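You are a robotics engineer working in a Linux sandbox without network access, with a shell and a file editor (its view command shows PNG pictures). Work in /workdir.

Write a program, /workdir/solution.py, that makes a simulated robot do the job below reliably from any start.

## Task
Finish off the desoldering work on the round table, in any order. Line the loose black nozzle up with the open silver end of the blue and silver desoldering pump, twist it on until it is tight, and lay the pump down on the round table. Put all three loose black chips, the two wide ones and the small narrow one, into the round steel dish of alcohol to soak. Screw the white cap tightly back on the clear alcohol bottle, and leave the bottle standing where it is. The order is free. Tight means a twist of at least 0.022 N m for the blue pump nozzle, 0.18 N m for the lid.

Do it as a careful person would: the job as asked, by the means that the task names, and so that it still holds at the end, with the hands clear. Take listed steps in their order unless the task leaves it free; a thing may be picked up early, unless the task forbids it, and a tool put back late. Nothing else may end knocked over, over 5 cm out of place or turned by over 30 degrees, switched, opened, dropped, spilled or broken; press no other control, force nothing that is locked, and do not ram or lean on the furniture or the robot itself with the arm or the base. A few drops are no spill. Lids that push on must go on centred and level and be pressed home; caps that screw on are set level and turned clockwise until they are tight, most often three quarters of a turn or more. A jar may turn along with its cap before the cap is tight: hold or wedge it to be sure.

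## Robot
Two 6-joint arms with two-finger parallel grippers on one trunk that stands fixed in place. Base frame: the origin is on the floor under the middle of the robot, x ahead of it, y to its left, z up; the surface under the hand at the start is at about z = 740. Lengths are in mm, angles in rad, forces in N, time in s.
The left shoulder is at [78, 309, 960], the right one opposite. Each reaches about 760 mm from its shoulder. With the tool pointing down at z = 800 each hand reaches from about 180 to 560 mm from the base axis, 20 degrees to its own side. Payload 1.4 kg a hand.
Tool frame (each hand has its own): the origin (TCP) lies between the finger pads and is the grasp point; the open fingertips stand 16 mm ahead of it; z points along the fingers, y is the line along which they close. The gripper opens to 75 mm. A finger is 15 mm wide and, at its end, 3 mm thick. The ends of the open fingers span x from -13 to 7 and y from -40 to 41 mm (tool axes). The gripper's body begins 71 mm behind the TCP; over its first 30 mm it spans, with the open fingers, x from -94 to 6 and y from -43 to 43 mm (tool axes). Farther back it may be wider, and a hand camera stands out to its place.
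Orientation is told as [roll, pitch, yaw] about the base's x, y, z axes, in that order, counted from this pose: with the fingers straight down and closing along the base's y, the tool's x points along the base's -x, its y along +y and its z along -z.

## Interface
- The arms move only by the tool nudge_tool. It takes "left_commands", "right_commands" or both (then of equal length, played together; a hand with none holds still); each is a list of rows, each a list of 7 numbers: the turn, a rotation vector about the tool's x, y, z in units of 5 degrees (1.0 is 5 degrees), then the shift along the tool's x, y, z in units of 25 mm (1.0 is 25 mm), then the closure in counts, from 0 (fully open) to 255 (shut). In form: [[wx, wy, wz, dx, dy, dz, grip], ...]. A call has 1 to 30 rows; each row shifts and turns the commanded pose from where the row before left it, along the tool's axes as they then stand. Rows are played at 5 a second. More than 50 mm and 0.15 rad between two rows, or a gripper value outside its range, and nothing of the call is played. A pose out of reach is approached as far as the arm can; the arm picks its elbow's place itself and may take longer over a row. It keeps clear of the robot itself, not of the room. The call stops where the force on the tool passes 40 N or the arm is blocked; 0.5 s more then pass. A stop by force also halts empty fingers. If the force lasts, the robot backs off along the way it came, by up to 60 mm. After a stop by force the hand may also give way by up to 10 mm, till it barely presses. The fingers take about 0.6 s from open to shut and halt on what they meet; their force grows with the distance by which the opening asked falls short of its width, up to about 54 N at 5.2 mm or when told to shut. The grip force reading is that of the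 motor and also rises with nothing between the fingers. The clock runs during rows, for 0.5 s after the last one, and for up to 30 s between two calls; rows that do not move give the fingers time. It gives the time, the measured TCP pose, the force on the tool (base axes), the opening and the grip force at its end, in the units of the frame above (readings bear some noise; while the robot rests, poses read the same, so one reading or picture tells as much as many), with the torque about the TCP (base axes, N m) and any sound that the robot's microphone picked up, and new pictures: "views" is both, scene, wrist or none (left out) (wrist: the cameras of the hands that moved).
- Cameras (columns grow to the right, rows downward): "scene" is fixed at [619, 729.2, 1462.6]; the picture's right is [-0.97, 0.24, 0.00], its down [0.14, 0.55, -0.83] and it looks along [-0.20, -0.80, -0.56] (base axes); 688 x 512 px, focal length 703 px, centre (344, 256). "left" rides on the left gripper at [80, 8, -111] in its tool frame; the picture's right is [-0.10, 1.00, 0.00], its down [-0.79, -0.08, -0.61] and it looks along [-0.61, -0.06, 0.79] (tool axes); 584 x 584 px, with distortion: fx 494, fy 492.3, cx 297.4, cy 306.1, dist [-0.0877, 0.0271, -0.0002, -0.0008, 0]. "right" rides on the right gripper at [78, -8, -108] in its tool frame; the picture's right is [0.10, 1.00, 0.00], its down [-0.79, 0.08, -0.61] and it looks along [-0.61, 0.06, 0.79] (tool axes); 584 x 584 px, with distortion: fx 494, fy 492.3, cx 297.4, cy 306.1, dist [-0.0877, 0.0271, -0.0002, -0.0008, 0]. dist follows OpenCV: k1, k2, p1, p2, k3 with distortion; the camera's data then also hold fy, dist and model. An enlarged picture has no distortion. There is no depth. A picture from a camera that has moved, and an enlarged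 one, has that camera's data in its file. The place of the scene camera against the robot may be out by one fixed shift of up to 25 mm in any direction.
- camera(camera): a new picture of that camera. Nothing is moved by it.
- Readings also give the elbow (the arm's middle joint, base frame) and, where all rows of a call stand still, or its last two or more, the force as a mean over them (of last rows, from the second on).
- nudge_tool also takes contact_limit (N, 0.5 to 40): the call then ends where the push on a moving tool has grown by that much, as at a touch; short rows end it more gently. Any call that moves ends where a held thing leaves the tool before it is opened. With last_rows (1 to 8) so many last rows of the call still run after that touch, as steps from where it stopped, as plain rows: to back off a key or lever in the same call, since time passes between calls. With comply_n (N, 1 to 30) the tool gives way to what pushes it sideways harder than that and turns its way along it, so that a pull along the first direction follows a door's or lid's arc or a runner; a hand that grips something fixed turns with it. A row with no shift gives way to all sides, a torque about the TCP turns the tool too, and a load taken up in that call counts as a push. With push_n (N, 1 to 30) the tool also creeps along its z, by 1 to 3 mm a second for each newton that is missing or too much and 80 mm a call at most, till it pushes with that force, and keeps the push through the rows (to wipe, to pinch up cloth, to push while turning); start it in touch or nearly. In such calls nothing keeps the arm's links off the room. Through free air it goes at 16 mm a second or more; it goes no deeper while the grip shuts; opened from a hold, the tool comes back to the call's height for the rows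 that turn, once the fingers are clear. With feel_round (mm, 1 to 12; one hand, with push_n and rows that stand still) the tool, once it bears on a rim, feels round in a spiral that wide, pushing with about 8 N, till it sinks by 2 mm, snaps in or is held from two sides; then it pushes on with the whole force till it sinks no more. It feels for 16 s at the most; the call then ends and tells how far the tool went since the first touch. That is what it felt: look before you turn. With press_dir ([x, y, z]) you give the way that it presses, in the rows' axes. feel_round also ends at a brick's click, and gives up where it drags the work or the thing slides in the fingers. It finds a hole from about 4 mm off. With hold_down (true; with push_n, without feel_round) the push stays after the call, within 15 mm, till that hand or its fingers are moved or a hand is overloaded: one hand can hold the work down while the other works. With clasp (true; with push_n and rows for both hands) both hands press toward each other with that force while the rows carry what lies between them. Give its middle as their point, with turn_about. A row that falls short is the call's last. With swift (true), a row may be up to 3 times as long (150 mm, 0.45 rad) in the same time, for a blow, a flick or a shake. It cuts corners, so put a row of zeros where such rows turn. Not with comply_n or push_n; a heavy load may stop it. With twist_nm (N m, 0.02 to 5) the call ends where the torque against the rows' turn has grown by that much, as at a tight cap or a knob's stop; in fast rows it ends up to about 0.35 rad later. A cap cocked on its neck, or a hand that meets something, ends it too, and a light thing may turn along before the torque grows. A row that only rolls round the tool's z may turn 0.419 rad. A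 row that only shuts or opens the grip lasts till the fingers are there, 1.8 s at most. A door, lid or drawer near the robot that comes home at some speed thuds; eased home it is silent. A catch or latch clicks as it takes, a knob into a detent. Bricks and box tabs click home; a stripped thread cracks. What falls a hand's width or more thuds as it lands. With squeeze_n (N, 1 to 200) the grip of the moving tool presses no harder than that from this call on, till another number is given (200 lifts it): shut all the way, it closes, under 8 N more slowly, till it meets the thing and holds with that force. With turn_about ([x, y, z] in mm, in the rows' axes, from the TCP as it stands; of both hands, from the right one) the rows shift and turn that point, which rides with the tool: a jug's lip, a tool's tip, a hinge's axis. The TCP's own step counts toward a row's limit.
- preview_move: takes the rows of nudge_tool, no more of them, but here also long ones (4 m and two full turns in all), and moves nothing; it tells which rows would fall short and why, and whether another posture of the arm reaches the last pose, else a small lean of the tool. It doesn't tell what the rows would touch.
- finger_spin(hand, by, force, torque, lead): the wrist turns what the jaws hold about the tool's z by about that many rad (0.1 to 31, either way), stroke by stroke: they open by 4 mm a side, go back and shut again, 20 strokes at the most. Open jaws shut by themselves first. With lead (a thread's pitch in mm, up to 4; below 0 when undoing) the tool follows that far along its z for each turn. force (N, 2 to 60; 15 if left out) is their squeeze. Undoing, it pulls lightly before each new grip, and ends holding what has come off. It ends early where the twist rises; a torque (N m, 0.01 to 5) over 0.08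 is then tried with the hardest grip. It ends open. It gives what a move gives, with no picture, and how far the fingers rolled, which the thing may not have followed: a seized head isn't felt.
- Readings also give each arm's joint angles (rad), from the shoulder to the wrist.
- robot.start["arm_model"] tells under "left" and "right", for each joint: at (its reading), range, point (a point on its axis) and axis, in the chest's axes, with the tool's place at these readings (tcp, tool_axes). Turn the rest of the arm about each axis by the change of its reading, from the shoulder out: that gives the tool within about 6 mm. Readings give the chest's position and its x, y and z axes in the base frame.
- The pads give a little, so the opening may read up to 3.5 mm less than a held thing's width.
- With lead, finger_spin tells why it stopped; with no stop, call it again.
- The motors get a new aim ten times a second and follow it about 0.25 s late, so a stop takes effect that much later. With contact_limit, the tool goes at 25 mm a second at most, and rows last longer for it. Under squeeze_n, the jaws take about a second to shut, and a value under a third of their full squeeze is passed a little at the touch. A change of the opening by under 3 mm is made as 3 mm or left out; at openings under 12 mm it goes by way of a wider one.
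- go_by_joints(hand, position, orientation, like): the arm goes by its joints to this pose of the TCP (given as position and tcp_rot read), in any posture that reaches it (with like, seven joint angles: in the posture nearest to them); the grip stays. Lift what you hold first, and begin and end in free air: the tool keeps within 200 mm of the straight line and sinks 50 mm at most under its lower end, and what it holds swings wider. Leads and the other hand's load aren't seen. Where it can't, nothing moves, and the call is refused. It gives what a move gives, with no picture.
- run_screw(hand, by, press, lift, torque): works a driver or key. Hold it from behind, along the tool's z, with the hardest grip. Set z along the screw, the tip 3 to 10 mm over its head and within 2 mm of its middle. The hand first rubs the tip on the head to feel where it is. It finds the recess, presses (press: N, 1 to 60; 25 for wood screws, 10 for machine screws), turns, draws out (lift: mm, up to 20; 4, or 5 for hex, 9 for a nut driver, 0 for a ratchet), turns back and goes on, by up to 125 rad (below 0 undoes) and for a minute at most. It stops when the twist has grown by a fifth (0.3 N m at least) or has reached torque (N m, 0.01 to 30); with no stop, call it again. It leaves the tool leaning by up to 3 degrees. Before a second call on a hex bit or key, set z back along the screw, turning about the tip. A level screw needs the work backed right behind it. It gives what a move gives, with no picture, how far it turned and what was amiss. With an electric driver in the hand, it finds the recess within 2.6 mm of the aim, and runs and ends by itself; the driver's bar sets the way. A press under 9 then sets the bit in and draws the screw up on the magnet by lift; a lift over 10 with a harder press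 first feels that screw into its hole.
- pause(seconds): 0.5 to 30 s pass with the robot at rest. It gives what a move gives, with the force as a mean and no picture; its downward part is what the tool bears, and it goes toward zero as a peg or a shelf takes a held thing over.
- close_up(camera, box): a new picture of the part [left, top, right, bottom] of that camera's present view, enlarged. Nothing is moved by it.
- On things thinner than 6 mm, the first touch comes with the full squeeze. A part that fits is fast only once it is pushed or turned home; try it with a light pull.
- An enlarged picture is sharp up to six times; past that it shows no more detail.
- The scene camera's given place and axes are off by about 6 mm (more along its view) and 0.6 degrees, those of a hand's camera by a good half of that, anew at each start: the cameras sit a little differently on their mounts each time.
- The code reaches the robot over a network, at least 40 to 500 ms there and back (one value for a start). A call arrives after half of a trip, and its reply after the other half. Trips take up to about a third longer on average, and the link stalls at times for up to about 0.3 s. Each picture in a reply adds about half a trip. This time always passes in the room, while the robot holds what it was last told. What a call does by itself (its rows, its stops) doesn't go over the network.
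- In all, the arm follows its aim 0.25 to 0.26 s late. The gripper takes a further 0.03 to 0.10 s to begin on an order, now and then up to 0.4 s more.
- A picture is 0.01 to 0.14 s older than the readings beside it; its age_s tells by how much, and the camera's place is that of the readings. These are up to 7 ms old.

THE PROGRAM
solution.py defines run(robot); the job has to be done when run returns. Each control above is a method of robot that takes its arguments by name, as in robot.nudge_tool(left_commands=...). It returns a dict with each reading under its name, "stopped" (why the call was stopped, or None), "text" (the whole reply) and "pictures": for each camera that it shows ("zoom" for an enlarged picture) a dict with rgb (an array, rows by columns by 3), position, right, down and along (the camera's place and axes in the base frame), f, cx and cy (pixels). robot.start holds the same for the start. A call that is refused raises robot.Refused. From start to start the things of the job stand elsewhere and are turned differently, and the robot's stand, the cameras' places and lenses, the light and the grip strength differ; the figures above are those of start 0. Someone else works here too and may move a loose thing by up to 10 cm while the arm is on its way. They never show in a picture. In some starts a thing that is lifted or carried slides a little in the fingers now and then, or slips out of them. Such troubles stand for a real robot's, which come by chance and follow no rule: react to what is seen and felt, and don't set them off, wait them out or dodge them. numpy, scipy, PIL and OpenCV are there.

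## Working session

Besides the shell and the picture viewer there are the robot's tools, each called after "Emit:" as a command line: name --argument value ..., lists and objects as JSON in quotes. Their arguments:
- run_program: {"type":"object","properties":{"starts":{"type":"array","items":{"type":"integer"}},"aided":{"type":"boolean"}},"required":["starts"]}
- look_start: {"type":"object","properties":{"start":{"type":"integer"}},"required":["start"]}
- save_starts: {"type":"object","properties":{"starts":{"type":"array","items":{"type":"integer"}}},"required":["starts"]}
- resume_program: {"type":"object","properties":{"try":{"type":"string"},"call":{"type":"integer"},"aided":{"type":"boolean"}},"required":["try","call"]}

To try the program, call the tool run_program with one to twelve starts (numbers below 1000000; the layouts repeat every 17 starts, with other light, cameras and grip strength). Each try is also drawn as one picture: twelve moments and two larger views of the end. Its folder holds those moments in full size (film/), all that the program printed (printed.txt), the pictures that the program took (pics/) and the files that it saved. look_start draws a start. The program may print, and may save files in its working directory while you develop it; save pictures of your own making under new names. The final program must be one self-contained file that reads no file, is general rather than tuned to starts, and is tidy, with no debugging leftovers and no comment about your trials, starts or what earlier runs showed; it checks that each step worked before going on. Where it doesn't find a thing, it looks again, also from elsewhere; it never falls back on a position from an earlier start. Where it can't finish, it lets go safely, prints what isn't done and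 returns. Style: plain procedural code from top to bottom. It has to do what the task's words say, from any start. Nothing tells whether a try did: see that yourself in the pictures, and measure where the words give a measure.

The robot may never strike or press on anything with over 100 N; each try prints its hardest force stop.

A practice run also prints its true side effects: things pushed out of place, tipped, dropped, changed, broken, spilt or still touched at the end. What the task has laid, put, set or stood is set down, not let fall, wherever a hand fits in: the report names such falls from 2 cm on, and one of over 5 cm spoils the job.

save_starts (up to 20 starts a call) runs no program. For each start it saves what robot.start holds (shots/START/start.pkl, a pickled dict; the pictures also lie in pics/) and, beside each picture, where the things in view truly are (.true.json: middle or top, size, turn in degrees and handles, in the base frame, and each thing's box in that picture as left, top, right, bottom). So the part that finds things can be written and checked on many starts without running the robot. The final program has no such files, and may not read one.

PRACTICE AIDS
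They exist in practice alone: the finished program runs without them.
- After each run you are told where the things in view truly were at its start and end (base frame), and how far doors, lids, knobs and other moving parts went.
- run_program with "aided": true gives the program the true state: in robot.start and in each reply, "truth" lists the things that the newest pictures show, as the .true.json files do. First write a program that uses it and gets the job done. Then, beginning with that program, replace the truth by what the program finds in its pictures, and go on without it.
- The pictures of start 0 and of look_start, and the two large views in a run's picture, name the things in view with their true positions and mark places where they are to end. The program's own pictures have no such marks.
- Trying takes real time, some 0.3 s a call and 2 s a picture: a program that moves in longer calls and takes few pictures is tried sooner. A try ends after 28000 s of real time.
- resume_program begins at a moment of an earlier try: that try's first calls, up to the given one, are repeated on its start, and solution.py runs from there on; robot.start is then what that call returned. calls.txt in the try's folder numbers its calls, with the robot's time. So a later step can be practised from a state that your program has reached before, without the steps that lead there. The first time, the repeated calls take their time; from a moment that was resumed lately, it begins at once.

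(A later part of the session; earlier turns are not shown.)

```bash
cd /workdir/dev/p; cat h_fit.py i_space.py j_look.py
```

```text
# ---------------------------------------------------------------- fitting round things to their edges

def outline(view, origin, axis, shape):
    """Points on the edges that a round thing shows to a view, and the edges' directions there.

    Each entry of shape is (kind, radius, place along the axis[, second place]); kind is a
    "whole" ring, its "near" or "far" part, or the two "sides" of a cylinder.
    """
    towards = view["C"] - origin
    towards = towards - axis * (towards @ axis)
    front, across = unit(towards), np.cross(axis, unit(towards))
    points, directions = [], []
    for kind, radius, *along in shape:
        limit = np.arccos(min(radius / norm(towards), 0.9))
        if kind == "sides":
            places, angles = np.tile(np.linspace(*along, 12), 2), np.repeat([limit, -limit], 12)
        else:
            angles = {"whole": np.linspace(-np.pi, np.pi, 48, endpoint=False), "near": np.linspace(-limit, limit, 24),
                      "far": np.linspace(limit, 2 * np.pi - limit, 24)}[kind]
            places = np.full(len(angles), along[0])
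        spokes = np.outer(np.cos(angles), front) + np.outer(np.sin(angles), across)
        points.append(origin + np.outer(places, axis) + radius * spokes)
        directions.append(np.tile(axis, (len(angles), 1)) if kind == "sides" else np.cross(axis, spokes))
    return np.vstack(points), np.vstack(directions)


def edge_normals(view, points, directions):
    """The pixels of an outline's points, the outline's normals there, and the size of a pixel in mm."""
    pixels = project(view, points)
    tangents = project(view, points + 0.1 * directions) - pixels
    normals = tangents[:, ::-1] * [1, -1] / (np.linalg.norm(tangents, axis=1)[:, None] + 1e-9)
    return pixels, normals, norm(points.mean(0) - view["C"]) / view["K"][0, 0]


def edge_scores(view, points, directions, shifts):
    """For each of some shifts of an outline, how well it then lies on edges."""
    _, normals, pixel_size = edge_normals(view, points, directions)
    tone = np.sqrt(blur(view["tone"], 0.25 / pixel_size))
    pixels = project(view, points + shifts[:, None])
    sides = [(pixels + side / pixel_size * normals).astype(np.float32) for side in (-0.4, 0.4)]
    inner, outer = (cv2.remap(tone, side, None, cv2.INTER_LINEAR, borderMode=cv2.BORDER_REPLICATE) for side in sides)
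    strength = np.linalg.norm(outer - inner, axis=2) * cv2.remap(view["free"], sides[0], None, cv2.INTER_LINEAR)
    return (strength / (strength + 0.06)).mean(1)


def find_edges(view, points, directions, reach):
    """For points of an outline: the nearby edge's pixel, its normal in mm per pixel, and its weight."""
    pixels, normals, pixel_size = edge_normals(view, points, directions)
    steps = np.arange(-int(reach / pixel_size) - 3, int(reach / pixel_size) + 4)
    profiles, free = 0, 1
    for slide in (-2, -1, 0, 1, 2):
        places = ((pixels + slide * normals[:, ::-1] * [1, -1])[:, None] + steps[:, None] * normals[:, None]).astype(np.float32)
        profiles = profiles + cv2.remap(view["tone"], places[..., 0], places[..., 1], cv2.INTER_LINEAR) / 5
        free = free * cv2.remap(view["free"], places[..., 0], places[..., 1], cv2.INTER_LINEAR)
    profiles = np.sqrt(cv2.GaussianBlur(profiles, (5, 1), 0.9))
    strength = np.linalg.norm(profiles[:, 2:] - profiles[:, :-2], axis=2) * (free[:, 1:-1] > 0.99)
    favoured = np.minimum(strength, 0.05 + 0.2 * strength) * np.exp(-0.5 * (steps[1:-1] * pixel_size / reach) ** 2)
    best = favoured[:, 1:-1].argmax(1) + 1
    before, peak, after = (strength[np.arange(len(best)), best + k] for k in (-1, 0, 1))
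    offsets = steps[best + 1] + np.clip(0.5 * (after - before) / np.maximum(2 * peak - after - before, 1e-6), -1, 1)
    return pixels + offsets[:, None] * normals, normals * pixel_size, peak / (peak + 0.03)


def fit_round(views, shape, origin, axis, spread):
    """Place a round thing by its edges.  Returns its origin, its axis and the share of edges that agree.

    spread tells how far the origin (three values, mm) and the axis (rad) may be from the guess.
    """
    axis = unit(axis)
    tilts = np.linalg.svd(axis[None])[2][1:]

    def placed(x):
        return origin + x[:3] * spread[:3], unit(axis + spread[3] * x[3:] @ tilts)

    def misfit(x):
        return np.concatenate([((project(view, outline(view, *placed(x), shape)[0]) - pixels) * normals).sum(1)
                               for view, (pixels, normals, _) in zip(views, edges)])

    steps = np.arange(-3 * spread[:3].max(), 3 * spread[:3].max(), 0.4)
    starts = np.array(list(product(steps, steps))) @ np.linalg.pinv(views[0]["R"][:, :2].T * spread[:3]).T
    starts = starts[np.linalg.norm(starts, axis=1) < 3]
    scores = np.mean([edge_scores(view, *outline(view, origin, axis, shape), starts * spread[:3]) for view in views], 0)
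    x = np.r_[starts[np.argmax(scores - 0.004 * (starts ** 2).sum(1))], 0, 0]
    for reach in (1.2, 0.7, 0.5):
        edges = [find_edges(view, *outline(view, *placed(x), shape), reach) for view in views]
        weights, limit = np.concatenate([edge[2] for edge in edges]), 0.5 * reach
        x = x + least_squares(lambda change: np.r_[weights * limit * np.tanh(misfit(x + change) / limit), 0.3 * (x + change)],
                              np.zeros(5), max_nfev=15).x
    return *placed(x), float(np.mean((np.abs(misfit(x)) < 0.3) & (weights > 0.35)))


def from_tool(view):
    """A hand's view in that hand's tool frame."""
    return dict(view, C=arms[view["hand"]]["eye"], R=arms[view["hand"]]["eye_axes"])


# ---------------------------------------------------------------- keeping clear

CLUTTER_HEIGHT = 32.0              # the tools and leads that lie about stay under this
TRUNK_FRONT = 165.0                # the robot's own body stays behind this x
CAMERA = np.array([87.0, 0.0, -122.0])
PARKED = np.array([-1.2, -0.07, 1.78, 1.42, 1.57, 0.0])


def hand_points(width):
    """Points all over a hand that is open by width, in its tool frame."""
    points = []
    for z in np.arange(TIP, -70, -5.0):
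        back, thick = (np.interp(-z, -FINGER[:, 0], FINGER[:, k]) for k in (1, 2))
        points += [[x, side * (width / 2 + y), z]
                   for x, y, side in product(np.linspace(7, back, int((7 - back) / 12) + 2), (0, thick), (-1, 1))]
    points += product(np.linspace(7, -94, 7), np.linspace(-44, 44, 7), (-58, -100, -150, -200))
    points += [CAMERA + [27, 35, 27] * unit(way) for way in product((-1, 0, 1), repeat=3) if any(way)]
    return np.array(points + [[30, 0, -115]])


def body_points(thing):
    """Points all over a thing as it lies on the table."""
    return np.array([place + radius * heading(angle) + height * UP for place, radius, top in footprint(thing)
                     for angle in np.arange(8) * np.pi / 4 for height in (0, top)])


def obstacles(leave_out=None):
    """The things on the table as upright tubes: x, y, inner radius, outer radius, height."""
    return np.array([[*place[:2], -np.inf, radius, height] for thing in state["things"] if thing is not leave_out
                     for place, radius, height in footprint(thing)]).reshape(-1, 5)


def room(points, tubes):
    """How far points stay from the tubes."""
    radial = np.linalg.norm(points[:, None, :2] - tubes[:, :2], axis=2)
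    beside = np.maximum(radial - tubes[:, 3], tubes[:, 2] - radial)
    return np.maximum(beside, points[:, 2:] - TABLE_Z - tubes[:, 4]).min(initial=np.inf)


def edge_room(points):
    return TABLE_RADIUS - np.linalg.norm((points - state["table"])[..., :2], axis=-1)


def table_places(margin):
    """Places all over the table, at least margin from its edge."""
    places = region(state["table"], TABLE_RADIUS, 25.0, 0.0).reshape(-1, 3).astype(float)
    return places[edge_room(places) > margin]


def map_clutter(views):
    """Note where the table bears anything but the things of the job."""
    grid = region(state["table"], TABLE_RADIUS, 2.0, 8.0)
    seen = features(views, grid)
    other = cv2.morphologyEx((seen["other"] * seen["known"] > 0.8).astype(np.uint8), cv2.MORPH_OPEN, np.ones((2, 2)))
    points = grid[::2, ::2][other[::2, ::2] > 0]
    tubes = obstacles()
    apart = np.linalg.norm(points[:, None, :2] - tubes[:, :2], axis=2) > tubes[:, 3] + np.clip(0.7 * tubes[:, 4], 12, 35)
    state["clutter"] = cKDTree(points[apart.all(1) & (edge_room(points) > 18), :2])


def clutter_room(points):
    """How far the low ones of some points stay from the clutter."""
    return state["clutter"].query(points[points[:, 2] < TABLE_Z + CLUTTER_HEIGHT, :2])[0].min(initial=np.inf)


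def raised(hand, q, level):
    position, rotation = true_chain(hand, q)[:2]
    return q if position[2] >= level else solve_joints(hand, np.r_[position[:2], level], rotation, q, margin=0.08)[0]


def hand_and_load(hand):
    """Points all over a hand and what it holds, in its tool frame."""
    held = arms[hand]["held"]
    return np.vstack([hand_points(opening(hand))] + ([held["points"]] if held else []))


def placed_at(points, position, rotation):
    return position + points @ rotation.T


def go(hand, q):
    """Go up, across and down to the joint readings q, no higher than it takes to pass over everything."""
    if q is None:
        raise Trouble(f"the {hand} arm cannot reach a place it needs")
    other = other_than(hand)
    other_hand = [[x, y, -np.inf, 8, z - TABLE_Z] for x, y, z in placed_at(hand_and_load(other)[::3], *tool_pose(other))]
    tubes = np.vstack([obstacles(), other_hand, [0, 0, -np.inf, np.inf, CLUTTER_HEIGHT]])
    points, start, options = hand_and_load(hand), read_joints(hand), []
    for level in np.arange(TABLE_Z + 60, TABLE_Z + 320, 20):
        first, last = raised(hand, start, level), raised(hand, q, level)
        free = min(room(placed_at(points, *true_chain(hand, joints)[:2]), tubes) for joints in np.linspace(first, last, 30))
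        options.append((free, first, last))
        if free > 18:
            break
    free, first, last = max(options, key=lambda option: round(option[0]))
    if free < 0:
        raise Trouble(f"the way of the {hand} hand is blocked")
    if first is not start:
        line(hand, *true_chain(hand, first)[:2])
    swing(hand, last, 0.6 if arms[hand]["held"] else 1.0)
    if last is not q:
        line(hand, *true_chain(hand, q)[:2])
    check_arrival(hand, true_chain(hand, q)[0], 30)


def travel(hand, position, rotation):
    forget_fix(hand)
    go(hand, posture(hand, position, rotation, 0.01))


def park(hand):
    """Swing an arm out to its side, where it hides none of the table from the scene camera."""
    if norm(tool_pose(hand)[0] - true_chain(hand, PARKED)[0]) > 30:
        go(hand, PARKED)


# ---------------------------------------------------------------- keeping track of the things

KINDS = ["dish", "bottle", "cap", "pump", "nozzle", "wide chip", "wide chip", "narrow chip"]

# How well a thing must match in one picture from close by, and within how many mm of its place.
STILL_THERE = {"dish": (0.33, 8), "bottle": (0.48, 8), "cap": (0.52, 5), "pump": (0.25, 8), "nozzle": (0.65, 5),
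               "wide chip": (0.3, 3), "narrow chip": (0.35, 3), "fallen cap": (0.5, 6), "rolled cap": (0.3, 8),
               "fallen nozzle": (0.3, 8)}

# The edges of the round things, as fit_round takes them, from the middle of the foot or the mouth.
SHAPES = {
    "cap": [("far", 13.6, 15.5), ("near", 14.0, 0.0)],
    "fallen cap": [("far", 14.0, 15.5), ("near", 13.8, 0.5)],
    "bottle": [("whole", 24.85, 70.1), ("sides", 26.05, 30, 88), ("far", 25.4, 94.9), ("near", 13.7, 116)],
    "cap on bottle": [("sides", 13.8, 2, 14), ("near", 13.8, 0), ("near", 13.6, 15.5)],
    "nozzle": [("near", 9.84, 0), ("far", 9.96, 4.67), ("whole", 1.99, 26.3), ("whole", 0.9, 26.3),
               ("sides", 3.18, 13, 21), ("near", 3.2, 10.5)],
    "mouth": [("whole", 9.25, 0), ("sides", 9.5, -15, -40), ("near", 9.9, -10.35)],
}


def without(view, thing):
    """A view in which the part that a thing covers does not count."""
    hull = cv2.convexHull(project(view, body_points(thing)).clip(-5000, 5000).astype(np.int32))
    return dict(view, free=cv2.fillConvexPoly(view["free"].copy(), hull, 0))


def find_all(views):
    """Find those things on the table that the job still needs."""
    state["things"] = []
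    for kind in state["sought"]:
        thing = find_on_table(views, kind, state["things"])
        if thing["score"] >= FOUND[thing["kind"]]:
            state["things"].append(thing)
            if kind in ("dish", "bottle"):
                views = [without(view, thing) for view in views]
    map_clutter(views)


def look_over_table(detour=0):
    """New pictures of the whole table, by both hands and the scene camera."""
    views = []
    for hand in HANDS:
        views += [register(view) or view for view in survey_views(hand, detour)]
        park(hand)
    views += [scene_close_up(state["table"] + [-110, dy, 0], 210) for dy in (-130, 130)]
    return [prepare(view) for view in views]


def find_things(views):
    """Find the things in some views of the table and, if one is missing, with more views from elsewhere."""
    find_all(views)
    if len(state["things"]) < len(state["sought"]):
        state["detours"] += 1
        find_all(views + look_over_table(state["detours"]))


def on_table(kind):
    return any(thing["kind"] == kind for thing in state["things"])


def things_of(kind):
    if not on_table(kind):
        raise Trouble(f"the {kind} was not found")
    return [thing for thing in state["things"] if thing["kind"] == kind]


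def thing_of(kind):
    return things_of(kind)[0]


def zoom_on(view, point, reach):
    """An enlarged part of a hand's view that was just taken."""
    half = reach * view["K"][0, 0] / norm(point - view["C"])
    centre = np.clip(project(view, point), half, len(view["rgb"]) - half)
    zoom = prepare(dict(hand_view(view["hand"], [*(centre - half), *(centre + half)]), C=view["C"], R=view["R"]))
    return dict(zoom, free=np.ones_like(zoom["free"]))


def sight(hand, thing):
    """Make sure from close by that a thing is still in its place.  Returns the hand's view.

    Less is asked of a thing that was missed like this before and has since been found again.
    """
    kind, place, view = thing["kind"], thing["place"], prepare(look(hand))
    least, slack = STILL_THERE[kind]
    if kind in SHAPES:
        height, reach = (85, 50) if kind == "bottle" else (10, 30)
        zoom = zoom_on(view, at_height(place, height), reach)
        place, _, score = fit_round([zoom], SHAPES[kind], place, UP, np.array([2.5, 2.5, 0.01, 0.003]))
        seen = dict(place=place, score=score)
    elif kind in RINGS:
        seen = find([view], kind, place, 12)
    else:
        seen = refine_flat([view], thing, 14) if kind in LOOKS else fit_nozzle([view], place)
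        slant = norm((view["C"] - place)[:2]) / (view["C"][2] - TABLE_Z)
        slack += 7 * max(slant - 1, 0)    # at a slant a thing's front passes for its top
    doubts = min(state["doubted"].count(kind), 2)
    if seen["score"] < least * 0.8 ** doubts or norm(seen["place"] - thing["place"]) > slack + 1.5 * doubts:
        state["doubted"].append(kind)
        raise Trouble(f"the {kind} is not where it was")
    if kind in SHAPES or kind in RINGS:
        thing["place"] = seen["place"]
    return view
```

```bash
cd /workdir/dev/p; cat k_pick.py l_screw.py m_cap.py
```

```text
# ---------------------------------------------------------------- picking up and setting down

HOVER = 60.0
PLAY = 13.0                        # the fingers come down this much wider than the thing
# For each kind: its width between the fingers, their gap over the table, and their squeeze in N.
GRIPS = {"cap": (27.5, 2.0, 30), "nozzle": (19.7, 0.8, 15), "pump": (19.0, 2.0, 45), "wide chip": (31.0, 0.8, 20),
         "narrow chip": (19.0, 0.8, 20), "fallen cap": (27.5, 2.0, 30), "rolled cap": (27.5, 2.0, 30),
         "fallen nozzle": (19.7, 2.0, 15)}
# The yaws, against a thing's own, at which the fingers can close on it, unless it is round.
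SIDES = {"pump": (0.0, np.pi), "fallen nozzle": (0.0, np.pi), "rolled cap": (0.0, np.pi), "wide chip": (-np.pi / 2, np.pi / 2),
         "narrow chip": (-np.pi / 2, np.pi / 2, 0.0, np.pi)}
PUMP_GRIP = 28.0                   # the pump is held this far from its middle, clear of its button
PUMP_HALF = 76.5


def span(thing, way):
    """A thing's width between the fingers."""
    crosswise = thing["kind"] == "narrow chip" and abs(np.cos(way[1])) > 0.7
    return 8.0 if crosswise else GRIPS[thing["kind"]][0]


def grasp_pose(thing, way):
    """The tool's pose for holding a thing on the table in a way (hand, yaw against the thing's, lean)."""
    _, yaw, lean = way
    rotation = attitude(thing["yaw"] + yaw, lean)
    point = thing["place"] - (PUMP_GRIP * heading(thing["yaw"]) if thing["kind"] == "pump" else 0)
    position = point - rotation @ [0.5 + np.clip(8 * lean, -5, 5), 0, TIP]
    position[2] = TABLE_Z + GRIPS[thing["kind"]][1] - min((rotation @ [x, 0, TIP])[2] for x in (7, -6))
    return position, rotation


def grasp_cost(thing, way):
    """How awkward a grasp is; infinite if it is out of reach or the hand would touch something."""
    position, rotation = grasp_pose(thing, way)
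    q = posture(way[0], position, rotation)
    if q is None or posture(way[0], position + HOVER * UP, rotation, 0.03) is None:
        return np.inf
    points = placed_at(hand_points(span(thing, way) + PLAY), position, rotation)
    free = room(points, obstacles(thing))
    if free < 1:
        return np.inf
    return 0.25 * max(16 - free, 0) ** 2 + 2 * max(8 - clutter_room(points), 0) + abs(q[5]) + 10 * max(0.9 - q[2], 0)


def cheapest(thing, ways):
    """Of ways (hand, yaw, lean), which are listed with a cost of their own, the least whole cost and its way."""
    failed = [way for kind, way in state["failed"] if kind == thing["kind"]]
    return min(((cost + grasp_cost(thing, way) + 8 * failed.count(way), way) for cost, way in ways), default=(np.inf, None))


def every_way(thing):
    sides = SIDES.get(thing["kind"], np.arange(8) * np.pi / 4)
    return [(15 * abs(lean - 0.25) + 30 * abs(skew), (hand, side + skew, lean))
            for hand, side, skew, lean in product(HANDS, sides, (0, -0.25, 0.25), (-0.2, 0.0, 0.25, 0.4, 0.55, 0.7))]


def any_yaw(hand, lean):
    return [(0, (hand, yaw, lean)) for yaw in np.arange(24) * np.pi / 12]


def grasp(hand, name, width, squeeze):
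    """Shut the fingers on a thing that is so wide."""
    set_grip(hand, 0, squeeze)
    if abs(opening(hand) - width + 0.8) > 2.7:
        raise Trouble(f"the fingers missed the {name}")


def pick_up(thing, way):
    """Take a thing off the table, looking on the way."""
    hand, _, lean = way
    width, squeeze = span(thing, way), GRIPS[thing["kind"]][2]
    position, rotation = grasp_pose(thing, way)
    state["failed"].append((thing["kind"], way))    # until it has worked
    travel(hand, position + HOVER * UP, rotation)
    set_grip(hand, width + PLAY)
    sight(hand, thing)
    position, rotation = grasp_pose(thing, way)
    line(hand, position + 30 * UP, rotation)
    settle(hand, position + 28 * UP, rotation, 2.5)
    line(hand, position + 7 * UP, rotation, 7)
    if thing["kind"] in SHAPES:
        sight(hand, thing)
    else:
        look(hand)
    position, rotation = grasp_pose(thing, way)
    settle(hand, position + 3 * UP, rotation)
    line(hand, position, rotation, 2, touching=True)
    grasp(hand, thing["kind"], width, squeeze)
    position, rotation = tool_pose(hand)
    position = position + rotation[:, 1] * (rotation[:, 1] @ (grasp_pose(thing, way)[0] - position))
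    thing.update(way=way, lean=lean, width=opening(hand), points=(body_points(thing) - position) @ rotation,
                 foot=(thing["place"] - position) @ rotation, axis=UP @ rotation)
    state["things"] = [other for other in state["things"] if other is not thing]
    arms[hand]["held"] = thing
    line(hand, position + 20 * UP, rotation, 5)
    state["failed"].pop()


def let_go(hand, width):
    arms[hand]["held"] = None
    set_grip(hand, width)


def lower(hand, thing):
    """Carry what a hand holds to where the thing is to lie, and open the fingers there."""
    position, rotation = grasp_pose(thing, thing["way"])
    travel(hand, position + HOVER * UP, rotation)
    look(hand)
    line(hand, position + 10 * UP, rotation, 10)
    settle(hand, position + 6 * UP, rotation, 2.0, 2)
    line(hand, position - 3 * UP, rotation, 2, touching=True)
    check_arrival(hand, position, 8)
    let_go(hand, thing["width"] + PLAY)
    state["things"].append(thing)


def lift(hand, height):
    position, rotation = tool_pose(hand)
    line(hand, position + height * UP, rotation)


def free_spots(thing):
    """A held thing as it could be set down, with a cost for each place: the free and near ones come first."""
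    options = []
    for place, yaw in product([thing["place"], *table_places(20)], (0, -0.6, 0.6, -1.2, 1.2)):
        there = dict(thing, place=place, yaw=thing["yaw"] + yaw)
        points = placed_at(thing["points"], *grasp_pose(there, thing["way"]))
        free = min(room(points, obstacles()), clutter_room(points), edge_room(points).min() - 15)
        options.append((3 * max(15 - free, 0) + norm(place - thing["place"]) / 20 + 3 * abs(yaw), there))
    return sorted(options, key=lambda option: option[0])


def set_down(hand):
    """Set what a hand holds down on a free part of the table, near where it was taken."""
    thing = arms[hand]["held"]
    lower(hand, min(free_spots(thing)[:150], key=lambda option: option[0] + grasp_cost(option[1], thing["way"]))[1])
    lift(hand, HOVER)


def pick_up_anyhow(thing):
    cost, way = cheapest(thing, every_way(thing))
    if cost == np.inf:
        raise Trouble(f"the {thing['kind']} cannot be reached")
    pick_up(thing, way)
    return way[0]


def best_way(thing, ways):
    """The best of some ways to take a thing.  If none will do where it lies, it is shifted for the next attempt."""
    cost, way = cheapest(thing, ways)
    if cost < np.inf:
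        return way
    hand = pick_up_anyhow(thing)
    for limit, (cost, there) in product((15, 40), free_spots(thing)):
        if cost < 25 and grasp_cost(there, thing["way"]) < limit and any(grasp_cost(there, way) < limit for _, way in ways):
            lower(hand, there)
            lift(hand, HOVER)
            break
    raise Trouble(f"the {thing['kind']} lay where it could not be taken in the right way")


# ---------------------------------------------------------------- standing fallen things up

TIPPING_LEANS = (-0.55, 0.8)       # a hand can lean so far either way with its fingertips on the table
TIPPINGS = {"fallen nozzle": 1, "fallen cap": 2, "rolled cap": 1}    # how often a thing has to be tipped to stand


def plan_tipping(thing):
    """A held thing as it would lie on a free spot at which the hand can lean all the way over."""
    hand, yaw, _ = thing["way"]
    ways = [(hand, yaw, lean) for lean in (*TIPPING_LEANS, 0.0, thing["lean"])]
    points, options = hand_points(thing["width"] + PLAY), []
    for place, roll in product(table_places(25), np.linspace(-1.6, 1.6, 13)):
        if norm((place - arms[hand]["points"][0])[:2]) < 490:
            there = dict(thing, place=place, yaw=bearing(hand, place) + roll - yaw)
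            swept = np.vstack([placed_at(points, *grasp_pose(there, way)) for way in ways])
            free = min(room(swept, obstacles()), clutter_room(swept), edge_room(place) - 18, swept[:, 0].min() - TRUNK_FRONT)
            options.append((free, there))
    for free, there in sorted(options, key=lambda option: -option[0]):
        if free > 5 and all(grasp_cost(there, way) < np.inf for way in ways):
            return there
    raise Trouble(f"there is no room to stand the {thing['kind']} up")


def stand_up(kind):
    """If a thing has fallen over, take it to a free spot, hold it across its rim there and tip it upright."""
    thing = next((thing for thing in state["things"] if thing["kind"] in ("fallen " + kind, "rolled " + kind)), None)
    if thing is None:
        return
    pick_up_anyhow(thing)
    hand, yaw, _ = thing["way"]
    thing = plan_tipping(thing)
    lower(hand, thing)
    leans = TIPPING_LEANS if np.cos(yaw) > 0 else TIPPING_LEANS[::-1]
    (begin, begin_rotation), (end, end_rotation) = (grasp_pose(thing, (hand, yaw, lean)) for lean in leans)
    for _ in range(TIPPINGS[thing["kind"]]):
        lift(hand, 4)
        settle(hand, begin + 4 * UP, begin_rotation)
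        line(hand, begin, begin_rotation, 2, touching=True)
        grasp(hand, thing["kind"], GRIPS[kind][0], GRIPS[kind][2])
        lift(hand, 12)
        settle(hand, end + 12 * UP, end_rotation, 2.0)
        line(hand, end, end_rotation, 2, touching=True)
        set_grip(hand, thing["width"] + PLAY)
    lift(hand, HOVER)
    park(hand)
    set_grip(hand, 75)
    find_things(look_over_table())
    if not on_table(kind):
        raise Trouble(f"the {kind} does not stand")


# ---------------------------------------------------------------- screwing things on

SNUG = 0.25                        # a thing is tight when a new stroke meets its torque within this turn


def hold_of(lean, foot):
    """How an upright thing sits in a hand that leans by so much and has it at a point of its tool frame."""
    return dict(lean=lean, foot=np.array(foot, float), axis=UP @ attitude(0, lean))


def aligned(hold, yaw, point, axis=UP):
    """The tool's pose, at about a yaw, that has the foot of a held thing at a point and along an axis."""
    rotation = attitude(yaw, hold["lean"])
    rotation = turn(np.cross(rotation @ hold["axis"], axis)) @ rotation
    return point - rotation @ hold["foot"], rotation


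def yaws_round(hand, point):
    return bearing(hand, point) + np.linspace(2.8, -2.8, 43)


def reached(hand, hold, point, yaws, back):
    """For each of some yaws, whether a hand can have a held thing at a point, and draw back from there."""
    poses = [aligned(hold, yaw, point) for yaw in yaws]
    return np.array([posture(hand, position, rotation) is not None
                     and posture(hand, position - back * rotation[:, 2], rotation) is not None for position, rotation in poses])


def draw_back(hand, distance):
    position, rotation = tool_pose(hand)
    line(hand, position - distance * rotation[:, 2], rotation, 10)


def longest_stroke(yaws, allowed):
    """The first and the last of the longest unbroken run of allowed yaws."""
    best = run = []
    for yaw, good in zip(yaws, allowed):
        run = run + [yaw] if good else []
        best = max(best, run, key=len)
    return (best[0], best[-1]) if best else (0.0, 0.0)


def stroke_range(hand, point, lean):
    """The highest and the lowest yaw between which a hand can turn with its fingertips at a point."""
    yaws = yaws_round(hand, point)
    return longest_stroke(yaws, reached(hand, hold_of(lean, [0, 0, TIP]), point, yaws, 30))


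def foot_of(hand, hold):
    position, rotation = tool_pose(hand)
    return position + rotation @ hold["foot"]


def yaw_of(hand):
    """The tool's present yaw, as the angle within half a turn of its bearing."""
    position, rotation = tool_pose(hand)
    towards = bearing(hand, position)
    return towards + wrap(np.arctan2(-rotation[0, 1], rotation[1, 1]) - towards)


def measure_hold(hand, view, thing, height_spread):
    """Find how a round thing sits between the fingers."""
    zoom = from_tool(zoom_on(view, foot_of(hand, thing) + 10 * UP, 30))
    foot, axis, agree = fit_round([zoom], SHAPES[thing["kind"]], thing["foot"], thing["axis"], np.array([3.0, 0.7, height_spread, 0.05]))
    if agree < 0.55:
        raise Trouble(f"the {thing['kind']} sits askew in the {hand} hand")
    thing.update(foot=foot, axis=axis)


def twist(hand, hold, point, axis, yaw, torque=None):
    """Turn the tool to a yaw about an axis through a point.  True if it met the given torque on the way."""
    q, path, now = read_joints(hand), [], yaw_of(hand)
    for share in np.linspace(now, yaw, int(abs(yaw - now) / 0.12) + 2)[1:]:
        q = solve_joints(hand, *aligned(hold, share, point, axis), q)[0]
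        path.append(q)
    return play(hand, path, arms[hand]["grip"] == 255, **({"twist_nm": torque} if torque else {}))


def tightening_stroke(hand, hold, point, axis, yaws, torque, last_pull):
    """Turn a gripped thing from the first to the last of two yaws.  True if it would not turn any more.

    The hand springs back a little from a stop by torque, so a tight thing gets a last pull without one.
    """
    tight = twist(hand, hold, point, axis, yaws[1], torque) and yaw_of(hand) > yaws[0] - SNUG
    if tight:
        twist(hand, hold, point, axis, yaw_of(hand) - last_pull)
    return tight


# ---------------------------------------------------------------- the cap

RIM = 132.5                        # heights on the bottle: its rim, and the foot of the cap on the thread
SEAT = 122.0
BOTTLE_WIDTH = 52.5
BOTTLE_HOLD = hold_of(-1.0, [0.5, 0, 10])    # from the side, with the camera above the hand
BOTTLE_HOLD_HEIGHT = 76.0
STAND_OFF = 55.0
CAP_TWIST = 0.33


def cap_ways(bottle):
    """The ways to take the cap in which a hand can also bring it to the bottle, best the nearer hand with little lean."""
    neck = at_height(bottle["place"], RIM)
    hands = sorted(HANDS, key=lambda hand: norm(neck - arms[hand]["points"][0]))
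    return [(20 * rank, way) for rank, (lean, hand) in enumerate(product((0.19, 0.3, 0.4, 0.5), hands))
            if np.subtract(*stroke_range(hand, neck, lean)) >= 0.8 for _, way in any_yaw(hand, lean)]


def seat_cap(hand, cap, bottle):
    """Set the cap level on the neck, so that it sinks down to the thread.  The hand faces the table, to see much of it."""
    first, last = stroke_range(hand, at_height(bottle["place"], RIM), cap["lean"])
    yaw = max(np.linspace(first - 0.4, last + 0.4, 20), key=lambda yaw: heading(yaw) @ (state["table"] - bottle["place"]))
    travel(hand, *aligned(cap, yaw, at_height(bottle["place"], RIM + 25)))
    measure_hold(hand, sight(hand, bottle), cap, 1.0)
    for trial in range(36):
        if trial % 3 == 0:
            line(hand, *aligned(cap, yaw, at_height(bottle["place"], RIM + 7)), 5)
            measure_hold(hand, sight(hand, bottle), cap, 0.5)
        neck = at_height(bottle["place"], RIM) + 0.25 * (trial // 5) * heading(2.4 * trial)
        settle(hand, *aligned(cap, yaw, neck + 3 * UP), 0.8, 6)
        line(hand, *aligned(cap, yaw, neck - 6 * UP), 2, touching=True)
        if foot_of(hand, cap)[2] < neck[2] - 3:
            line(hand, *aligned(cap, yaw, at_height(neck, SEAT - 2)), 2, touching=True)
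            if foot_of(hand, cap)[2] < TABLE_Z + SEAT + 3:
                return
        line(hand, *aligned(cap, yaw, neck + 6 * UP), 3)
    raise Trouble("the cap does not sink onto the bottle's neck")


def put_cap_on():
    bottle, cap = thing_of("bottle"), thing_of("cap")
    way = best_way(cap, cap_ways(bottle))
    hand = way[0]
    pick_up(cap, way)
    seat_cap(hand, cap, bottle)
    let_go(hand, 50)
    draw_back(hand, 40)
    park(hand)
    set_grip(hand, 75)


def plan_tightening(bottle):
    """One hand's yaw for holding the bottle, and the other's hold and strokes for turning the cap from the side."""
    holder, turner = sorted(HANDS, key=lambda hand: norm(bottle["place"] - arms[hand]["points"][0]))
    body, neck, tubes = at_height(bottle["place"], BOTTLE_HOLD_HEIGHT), at_height(bottle["place"], SEAT), obstacles(bottle)
    yaws = yaws_round(holder, body)
    holds = [(yaw, placed_at(hand_points(75), *aligned(BOTTLE_HOLD, yaw, body)))
             for yaw in yaws[reached(holder, BOTTLE_HOLD, body, yaws, STAND_OFF)]]
    options, yaws = [], yaws_round(turner, neck)
    for lean in (0.8, 1.0, 1.15, 1.3):
        wrench = hold_of(lean, (2 * heading(0) - 11 * UP) @ attitude(0, lean))
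        hands = [placed_at(hand_points(55), *aligned(wrench, yaw, neck)) for yaw in yaws]
        allowed = reached(turner, wrench, neck, yaws, STAND_OFF) & [room(points, tubes) > 12 for points in hands]
        for hold_yaw, holding in holds:
            if min(room(holding, tubes), clutter_room(holding)) > 8:
                tree = cKDTree(holding)
                first, last = longest_stroke(yaws, [good and tree.query(points)[0].min() > 22 for good, points in zip(allowed, hands)])
                cost = -min(first - last, 1.3) + 0.5 * abs(lean - 1.1) + 0.1 * abs(wrap(hold_yaw - (first + last) / 2))
                options.append((cost, hold_yaw, wrench, first, max(last, first - 1.4)))
    if not options or min(option[0] for option in options) > -0.2:
        raise Trouble("there is no room for both hands at the bottle")
    return holder, *min(options, key=lambda option: option[0])[1:]


def hold_bottle(hand, bottle, yaw):
    """Take the standing bottle by its body."""
    position, rotation = aligned(BOTTLE_HOLD, yaw, at_height(bottle["place"], BOTTLE_HOLD_HEIGHT))
    travel(hand, position - STAND_OFF * rotation[:, 2], rotation)
    sight(hand, bottle)
    position, rotation = aligned(BOTTLE_HOLD, yaw, at_height(bottle["place"], BOTTLE_HOLD_HEIGHT))
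    settle(hand, position - 45 * rotation[:, 2], rotation, 2.0, 3)
    line(hand, position, rotation, 8)
    look(hand)
    settle(hand, position, rotation)
    grasp(hand, "bottle", BOTTLE_WIDTH, 30)


def find_cap_on_bottle(hand, foot, spread):
    """The foot of the cap on the bottle, seen from the side."""
    zoom = zoom_on(hand_view(hand), foot + 8 * UP, 24 + 3 * spread)
    foot, _, agree = fit_round([zoom], SHAPES["cap on bottle"], foot, UP, np.array([spread, spread, spread, 0.02]))
    if agree < 0.5:
        raise Trouble("the cap was not seen on the bottle")
    return foot


def tighten_cap():
    """Hold the bottle with one hand and turn the cap with the other, until a fresh grip cannot move it."""
    bottle = thing_of("bottle")
    holder, hold_yaw, wrench, first, last = plan_tightening(bottle)
    turner = other_than(holder)
    hold_bottle(holder, bottle, hold_yaw)
    foot = at_height(bottle["place"], SEAT)
    position, rotation = aligned(wrench, first, foot)
    travel(turner, position - STAND_OFF * rotation[:, 2], rotation)
    set_grip(turner, 55)
    foot = find_cap_on_bottle(turner, foot, 4.0)
    for _ in range(int(8 / (first - last)) + 3):
        line(turner, *aligned(wrench, first, foot), 8)
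        foot = find_cap_on_bottle(turner, foot, 2.0)
        settle(turner, *aligned(wrench, first, foot), 2.0, 3)
        grasp(turner, "cap on the bottle", GRIPS["cap"][0], 38)
        off_the_neck = foot_of(turner, wrench)[2] > foot[2] - 5    # lower down the fingers would hold the bottle too
        tight = tightening_stroke(turner, wrench, foot - UP, UP, (first, last), CAP_TWIST, 0.12) and off_the_neck
        set_grip(turner, 55)
        if tight:
            break
        twist(turner, wrench, foot, UP, first)
    draw_back(turner, STAND_OFF)
    set_grip(holder, 75)
    draw_back(holder, STAND_OFF)
    if not tight:
        raise Trouble("the cap did not get tight")


def close_bottle():
    stand_up("cap")
    if on_table("cap"):
        put_cap_on()
    tighten_cap()
    state["sought"].remove("cap")
```

```bash
cd /workdir/dev/p; cat n_nozzle.py o_chips.py p_run.py y_log.py
```

```text
# ---------------------------------------------------------------- the nozzle

NOZZLE_LEAN = 0.19                 # with this lean the wrist alone turns the fingertips about the upright
NOZZLE_TWIST = 0.05
MOUTH_HEIGHT = 206.0
NOZZLE_HOLD = hold_of(NOZZLE_LEAN, [1.5, 0, 16.5])


def upright_pose(hand, mouth, roll):
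    """The pose in which a hand holds the pump upright with its silver end at a point."""
    rotation = attitude(bearing(hand, mouth) + roll, np.pi / 2)
    return mouth - rotation @ [PUMP_GRIP - PUMP_HALF, 0, 8], rotation


def holder_points():
    """Points all over a hand and the pump in it, in its tool frame."""
    return np.vstack([hand_points(35), list(product((-50, 0, 50, 115), (-12, 12), (-4, 20)))])


def plan_meeting(holder, turner):
    """Where the pump's mouth is to be held for the other hand to turn in long strokes, and the holder's roll."""
    base, reaches = arms[turner]["points"][0], np.arange(280, 441, 20)
    strokes = [np.subtract(*stroke_range(turner, at_height(base + [reach, 0, 0], MOUTH_HEIGHT), NOZZLE_LEAN)) for reach in reaches]
    points, options = holder_points(), []
    for x, y, roll in product(np.arange(300, 461, 20), np.arange(-200, 201, 20), (-0.3, 0.0, 0.3)):
        mouth = at_height((x, y), MOUTH_HEIGHT)
        stroke = np.interp(norm((mouth - base)[:2]), reaches, strokes, 0, 0)
        position, rotation = upright_pose(holder, mouth, roll)
        if stroke > 1.5 and posture(holder, position, rotation, 0.12) is not None:
            free = room(placed_at(points, position, rotation), obstacles())
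            options.append((3 * max(28 - free, 0) + max(100 - edge_room(mouth), 0) + 15 * max(3 - stroke, 0) + 10 * abs(roll), x, y, roll))
    if not options:
        raise Trouble("there is no room to hold the pump upright")
    _, x, y, roll = min(options)
    return at_height((x, y), MOUTH_HEIGHT), roll


def wait_aside(hand, begin, end):
    """Carry the nozzle level to a place over free table that is well off the other hand's way between two poses."""
    holder = other_than(hand)
    way = np.linspace(posture(holder, *begin), posture(holder, *end), 8)
    swept = cKDTree(np.vstack([placed_at(holder_points(), *true_chain(holder, q)[:2]) for q in way])[:, :2])
    options = []
    for place, roll in product(table_places(0), (0.0, -0.8, 0.8, -1.5, 1.5)):
        position, rotation = aligned(arms[hand]["held"], bearing(hand, place) + roll, at_height(place, 55))
        points = placed_at(hand_and_load(hand), position, rotation)
        apart = swept.query(points[:, :2])[0].min()
        if apart > 30 and room(points, obstacles()) > 15:
            free = min(room(place[None], obstacles()), clutter_room(place[None]), edge_room(place) - 20, 50)
            options.append((4 * max(58 - apart, 0) - free + 5 * abs(roll), position, rotation))
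    for _, position, rotation in sorted(options, key=lambda option: option[0]):
        if posture(hand, position, rotation) is not None:
            return travel(hand, position, rotation)
    raise Trouble("there is no room to wait with the nozzle")


def find_mouth(turner, mouth, yaws):
    """The middle and the axis of the upright pump's mouth, with or without the nozzle on it, from three sides."""
    top, shape = (0.0, SHAPES["mouth"]) if arms[turner]["held"] else (4.67, SHAPES["nozzle"] + SHAPES["mouth"][1:])
    zooms = []
    for yaw in yaws:
        travel(turner, *aligned(NOZZLE_HOLD, yaw, mouth + 32 * UP))
        zooms.append(zoom_on(look(turner), mouth, 35))
    heights = mouth[2] - TABLE_Z + np.arange(-12, 13, 2.0)
    found = [(*find_rings(zooms, [(height + top, 9.5)], mouth, 12, 0.6), height) for height in heights]
    place, _, height = max(found, key=lambda entry: entry[1])
    mouth, axis, agree = fit_round(zooms, shape, at_height(place, height), UP, np.array([2, 2, 2, 0.1]))
    if agree < 0.55:
        raise Trouble("the pump's mouth was not found")
    return mouth, axis


def mouth_of(holder):
    """Where the mouth of the held pump is, and its axis, by the holder's readings."""
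    position, rotation = tool_pose(holder)
    pump = arms[holder]["held"]
    return position + rotation @ pump["mouth"], rotation @ pump["bore"]


def note_mouth(holder, mouth, axis):
    position, rotation = tool_pose(holder)
    arms[holder]["held"].update(mouth=(mouth - position) @ rotation, bore=axis @ rotation)


def start_thread(holder, turner, nozzle, yaw):
    """Set the nozzle on the mouth and turn it until a light pull shows that the thread has taken."""
    for depth in (3, 5, 5, 7):
        mouth, axis = mouth_of(holder)
        line(turner, *aligned(nozzle, yaw_of(turner), mouth + 20 * axis, axis))
        twist(turner, nozzle, mouth + 20 * axis, axis, yaw)
        view = look(turner)
        measure_hold(turner, view, nozzle, 1.0)
        mouth, axis, agree = fit_round([zoom_on(view, mouth, 35)], SHAPES["mouth"], mouth, axis, np.array([2, 2, 0.5, 0.02]))
        if agree < 0.5:
            raise Trouble("the pump's mouth is not where it was")
        note_mouth(holder, mouth, axis)
        line(turner, *aligned(nozzle, yaw, mouth + 5 * axis, axis), 5)
        settle(turner, *aligned(nozzle, yaw, mouth + 3 * axis, axis), 1.0)
        line(turner, *aligned(nozzle, yaw, mouth - depth * axis, axis), 2, touching=True)
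        twist(turner, nozzle, mouth - depth * axis, axis, yaw - 1.4, NOZZLE_TWIST)
        line(turner, *aligned(nozzle, yaw_of(turner), mouth + 9 * axis, axis), 4, touching=True)
        if (foot_of(turner, nozzle) - mouth_of(holder)[0]) @ axis < 3.5:
            line(turner, *aligned(nozzle, yaw_of(turner), mouth, axis), 4, touching=True)
            return
    raise Trouble("the nozzle's thread does not take")


def grip_nozzle_on_pump(holder, turner, yaw):
    """Bring the open fingers round the nozzle on the pump at a yaw, and shut them; lower down if they slide off."""
    for deeper in (0.0, 1.5, 3.0):
        mouth, axis = mouth_of(holder)
        twist(turner, NOZZLE_HOLD, mouth + 3 * axis, axis, yaw)
        zoom = zoom_on(look(turner), mouth, 35)
        foot, axis, agree = fit_round([zoom], SHAPES["nozzle"], mouth, axis, np.array([2, 2, 0.5, 0.02]))
        if agree < 0.6:
            raise Trouble("the nozzle is not on the pump")
        settle(turner, *aligned(NOZZLE_HOLD, yaw, foot - deeper * axis, axis), 1.0)
        set_grip(turner, 0, GRIPS["nozzle"][2])
        if abs(opening(turner) - GRIPS["nozzle"][0] + 0.7) < 2:
            return foot - deeper * axis, axis
        set_grip(turner, 40)
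    raise Trouble("the fingers missed the nozzle on the pump")


def screw_on_nozzle():
    """Hold the pump upright in one hand and screw the nozzle on with the other, until a fresh grip cannot move it."""
    stand_up("nozzle")
    pump = thing_of("pump")
    way = best_way(pump, [(20 * abs(skew), (hand, np.pi + skew, 0.0)) for hand in HANDS for skew in (0, -0.12, 0.12, -0.24, 0.24)])
    holder, turner = way[0], other_than(way[0])
    mouth, roll = plan_meeting(holder, turner)
    upright = upright_pose(holder, mouth, roll)
    if on_table("nozzle"):
        pick_up(thing_of("nozzle"), best_way(thing_of("nozzle"), any_yaw(turner, NOZZLE_LEAN)))
        wait_aside(turner, grasp_pose(pump, way), upright)
    pick_up(pump, way)
    travel(holder, *upright)
    settle(holder, *upright, 2.0, 3)
    first, last = stroke_range(turner, mouth, NOZZLE_LEAN)
    note_mouth(holder, *find_mouth(turner, mouth, np.linspace(last + 0.4, first, 3)))
    nozzle = arms[turner]["held"]
    if nozzle:
        start_thread(holder, turner, nozzle, first)
        arms[turner]["held"] = None
        twist(turner, nozzle, *mouth_of(holder), last, NOZZLE_TWIST)
    set_grip(turner, 40)
    for _ in range(int(10 / (first - last)) + 3):
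        foot, axis = grip_nozzle_on_pump(holder, turner, first)
        tight = tightening_stroke(turner, NOZZLE_HOLD, foot, axis, (first, last), NOZZLE_TWIST, 0.35)
        set_grip(turner, 40)
        if tight:
            break
    draw_back(turner, 45)
    park(turner)
    set_down(holder)
    if not tight:
        raise Trouble("the nozzle did not get tight")
    state["sought"].remove("nozzle")


# ---------------------------------------------------------------- the chips

DISH_INNER = 41.0
DISH_FLOOR = 3.5
CHIP_OUTLINES = {"wide chip": (15.5, -17.5, 11.0), "narrow chip": (9.5, -4.0, 4.0)}    # half length, least and most y


def chip_points(chip):
    half, low, high = CHIP_OUTLINES[chip["kind"]]
    along, across = heading(chip["yaw"]), heading(chip["yaw"] + np.pi / 2)
    return np.array([chip["place"] + x * along + y * across
                     for x, y in product(np.linspace(-half, half, 7), np.linspace(low, high, 7))])


def chip_ways(chip, dish):
    """The ways to take a chip, best by its ends, with a hand that also reaches the dish; and their costs."""
    return [(cost + 12 * (span(chip, way) < 10), way) for cost, way in every_way(chip)
            if norm((dish["place"] - arms[way[0]]["points"][0])[:2]) < 515 + 170 * way[2]]


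def plan_release(hand, chip, dish):
    """A pose low in the dish, clear of its wall, from which the chip comes to lie beside the others.

    Also returns the patch that the chip will cover, counted from the middle of the dish.
    """
    wall = np.array([[*dish["place"][:2], DISH_INNER, *SIZES["dish"]]])
    in_hand = (chip_points(chip) - chip["place"]) @ grasp_pose(chip, chip["way"])[1] + chip["foot"]
    points = np.vstack([hand_points(chip["width"] + 6), in_hand])
    soaking, others = cKDTree(np.reshape(state["soaking"], (-1, 2))), obstacles(dish)
    spots = [np.zeros(3)] + [radius * heading(angle) for radius in (6, 11, 16, 20, 24) for angle in np.arange(18) * np.pi / 9]
    options = []
    for roll, lean in product(np.linspace(-1.9, 1.9, 15), (-0.1, 0.0, 0.1, 0.25, 0.4, 0.55, 0.7)):
        rotation = attitude(bearing(hand, dish["place"]) + roll, lean)
        offsets, corners = points @ rotation.T, in_hand @ rotation.T
        middle = np.r_[corners.mean(0)[:2], corners[:, 2].min()]
        if posture(hand, at_height(dish["place"], 70) - middle, rotation, 0.15) is None:
            continue
        low = offsets[offsets[:, 2] < middle[2] + SIZES["dish"][1]]
        for spot in spots:
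            patch = (spot + corners - middle)[:, :2]
            overlap = np.mean(soaking.query(patch)[0] < 4)
            for drop in (3.0, 7.0, 11.0):
                position = at_height(dish["place"] + spot, DISH_FLOOR + drop) - middle
                fall = drop + corners[:, 2].mean() - middle[2]
                cost = 40 * max(4 - room(position + low, wall), 0) + 80 * overlap + 0.04 * fall ** 2 - 0.7 * norm(spot)
                options.append((cost + 20 * (lean > 0.6), position, rotation, patch))
    for _, position, rotation, patch in sorted(options, key=lambda option: option[0]):
        if room(placed_at(points, position, rotation), others) > 8 and posture(hand, position + 65 * UP, rotation) is not None:
            return position, rotation, patch
    raise Trouble("the dish cannot be reached")


def check_left_in_dish(hand, dish):
    """Over the dish again: it must still stand where the hand went into it, and the fingers must be empty."""
    sight(hand, dish)
    set_grip(hand, 0, 10)
    if opening(hand) > 3:
        set_grip(hand, opening(hand) + PLAY)
        raise Trouble("the chip clung to the fingers")


def note_soaking(kind):
    state["carried"].remove(kind)
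    state["sought"].remove(kind)


def soak_chip(kind):
    """Take the handiest chip of a kind off the table and let it go low in the dish."""
    dish = thing_of("dish")
    if kind in state["carried"] and not on_table(kind):
        print(f"The {kind} left the fingers on its way into the dish and is not on the table: it is taken to lie in the dish.")
        return note_soaking(kind)
    chip = min(things_of(kind), key=lambda chip: cheapest(chip, chip_ways(chip, dish))[0])
    way = best_way(chip, chip_ways(chip, dish))
    hand = way[0]
    pick_up(chip, way)
    position, rotation, patch = plan_release(hand, chip, dish)
    before = dish["place"]
    state["carried"].append(kind)
    travel(hand, position + 65 * UP, rotation)
    sight(hand, dish)
    position = position + dish["place"] - before
    settle(hand, position + 50 * UP, rotation, 1.5)
    line(hand, position + 25 * UP, rotation, 8)
    settle(hand, position + 20 * UP, rotation, 1.5, 2)
    line(hand, position + 4 * UP, rotation, 8, touching=True)
    line(hand, position - UP, rotation, 2, touching=True)
    check_arrival(hand, position, 12)
    let_go(hand, chip["width"] + 6)
    state["soaking"].append(patch)
    line(hand, position + 65 * UP, rotation, 10)
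    check_left_in_dish(hand, dish)
    note_soaking(kind)


def soak_wide_chip():
    soak_chip("wide chip")


def soak_narrow_chip():
    soak_chip("narrow chip")


# ---------------------------------------------------------------- the whole job

ROUNDS = 6                         # how often a step is tried


def clear_hands():
    """Take both hands away, the upper one first, and set down whatever they hold."""
    low_hand, high_hand = sorted(HANDS, key=lambda hand: tool_pose(hand)[0][2])
    for hand in HANDS:
        if arms[hand]["grip"] == 255 and not arms[hand]["held"]:
            set_grip(hand, opening(hand) + 15)
    park(high_hand)
    for hand in (low_hand, high_hand):
        if arms[hand]["held"]:
            set_down(hand)
        park(hand)
        if arms[hand]["grip"]:
            set_grip(hand, 75)


def attempt(name, step):
    """Try a step, beginning with the hands clear and, after any trouble, with a new look over the table."""
    try:
        if not state["calibrated"]:
            views = survey()
            state["calibrated"] = True
            find_things(views)
        else:
            clear_hands()
            if state["unsure"]:
                find_things(look_over_table())
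        state["unsure"] = False
        step()
    except (Trouble, state["robot"].Refused, ValueError, IndexError, cv2.error) as trouble:
        print(f"Could not {name}: {trouble}.")
        state["unsure"] = True
    return not state["unsure"]


def run(robot):
    state.update(robot=robot, readings=dict(robot.start), calibrated=False, unsure=False, detours=0,
                 sought=list(KINDS), doubted=[], failed=[], carried=[], soaking=[])
    steps = [("screw the cap on the bottle", close_bottle), ("screw the nozzle on the pump", screw_on_nozzle),
             ("put a wide chip into the dish", soak_wide_chip), ("put a wide chip into the dish", soak_wide_chip),
             ("put the narrow chip into the dish", soak_narrow_chip)]
    for _ in range(ROUNDS):
        steps = [(name, step) for name, step in steps if not attempt(name, step)]
    for _ in range(ROUNDS):
        try:
            clear_hands()
            break
        except (Trouble, robot.Refused) as trouble:
            print(f"Could not take the hands away: {trouble}.")
    for name, _ in steps:
        print(f"Not done: {name}.")




import os, pickle, time, sys, traceback
np.set_printoptions(precision=1, suppress=True, linewidth=200)
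LOG = []; TRACE=open('trace.txt','w'); FITS=[]
def note(*a):
    print(f"[{len(LOG)} {state['readings'].get('time_s')}]",*a,file=TRACE,flush=True)
_call = call
def call(name, **a):
    r = _call(name, **a)
    LOG.append((name, a, {k: v for k, v in r.items() if k != 'pictures'}, r.get('pictures')))
    if r.get('stopped'): note('STOP',r['stopped'][:90])
    for l in r['text'].split('\n'):
        if 'sound' in l or 'hear' in l: note('SOUND',l)
    return r
def dump(extra=None):
    pickle.dump((state['robot'].start, LOG, extra), open('log.pkl', 'wb'))
def tr(*names):
    return [(t['name'][-8:],t.get('centre'),t.get('yaw'),t.get('tilt')) for t in state['readings'].get('truth',[]) if any(t['name'].endswith(n) for n in names)]
def say(tag,hand):
    r=state['readings']; p,R=tool_pose(hand)
    note(tag,p,'F',r[hand+'_force'],r[hand+'_moment'],'w',r[hand+'_grip_width'])
def snap(middle,reach=70): return scene_close_up(np.array(middle,float),reach)
def keep(name='state.pkl'):
    pickle.dump(({k:v for k,v in state.items() if k not in('robot','bare')},arms,state['robot'].start),open(name,'wb'))
def restore(robot,path):
    st,ar,start=pickle.load(open(path,'rb')); state.update(st); arms.update(ar); state['robot']=robot; state['readings'].update(robot.start)
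def short(x):
    if isinstance(x,dict): return (x.get('kind'),short(x.get('place')),short(x.get('yaw')),short(x.get('score'))) if 'kind' in x else 'view'
    if isinstance(x,np.ndarray): return str(np.round(x,2 if np.abs(x).max()<=1 else 1).tolist()).replace(' ','') if x.size<=6 else 'M'
    if isinstance(x,(float,np.floating)): return round(float(x),2)
    if isinstance(x,(list,tuple)): return [short(i) for i in x] if len(x)<5 else '...'
    return x
def watch(name,after=None,args=True):
    f=globals()[name]
    def g(*a,**k):
        try: r=f(*a,**k)
        except Exception as e: note(name,'RAISED',repr(e)[:150]); raise
        more=after(r,*a,**k) if after else ''
        if more!='SKIP': note(name,*(str(short(i)).replace("'",'') for i in (a if args else ())),'->',str(short(r)).replace("'",''),more)
        return r
    globals()[name]=g
def fitlog(r,views,shape,origin,axis,spread,*a,**k):
    FITS.append((len(LOG),[{k:v for k,v in w.items() if k not in('tone','free','points','pixels')} for w in views],shape,origin,axis,spread,r)); return f'{shape[0]} d={short(r[0]-origin)}'
watch('fit_round',fitlog,False)
watch('find',lambda r,*a,**k:'',False); watch('refine_flat',lambda r,v,t,*a,**k:f"d={short(r['place']-t['place'])} dyaw={r['yaw']-t['yaw']:.2f}" if len(v)==1 else 'SKIP',False); watch('best_way'); watch('plan_tipping',args=False); watch('stand_up'); watch('fit_nozzle',args=False); watch('plan_meeting'); watch('set_down'); watch('stroke_range')
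watch('pick_up',lambda r,t,w:f"w={t['width']} foot={short(t['foot'])}")
watch('twist',lambda r,h,*a,**k:f"{short(list(a[3:]))} F={state['readings'][h+'_force']} Mz={state['readings'][h+'_moment'][2]} off={short(foot_of(h,a[0])-a[1])} yaw={yaw_of(h):.2f} {tr('nozzle','g pump') if a[0]['lean']<.3 else tr('lid','bottle')}" if len(a)>4 else 'SKIP',False)
watch('seat_cap',lambda r,h,c,b,*a:short(foot_of(h,c)-b['place']),False); watch('start_thread',args=False); watch('plan_release',args=False)
watch('plan_tightening',lambda r,b:short([r[0],r[1],r[2]['lean'],r[3:]]),False)
watch('check_left_in_dish',lambda r,*a:tr('chip','dish'),False); watch('wait_aside',lambda r,h,*a:short(tool_pose(h)[0]),False)
_look=look
def look(hand):
    v=_look(hand)
    if 'points' not in v: note('unregistered',hand)
    return v
_hand_view=hand_view
_play=play
def play(hand,path,touching=False,**o):
    if 'twist_nm' in o and 'truth' in state['robot'].start: o['views']='wrist'
    return _play(hand,path,touching,**o)
_find_all=find_all
def find_all(views):
    _find_all(views)
    if not os.path.exists('state.pkl'): keep()
_run=run
def run(robot):
    try: _run(robot)
    except Exception: note(traceback.format_exc()); raise
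    finally: dump(FITS)
_line=line
def line(hand,position,rotation=None,step=15.0,touching=False):
    before=tool_pose(hand)[0]
    _line(hand,position,rotation,step,touching)
    if touching:
        h=arms[hand]['held']; R=tool_pose(hand)[1]
        note('touch',hand,h and h['kind'],'from',short(before-position),'miss',short(tool_pose(hand)[0]-position),'foot',h and short(foot_of(hand,h)),'F',state['readings'][hand+'_force'])
```

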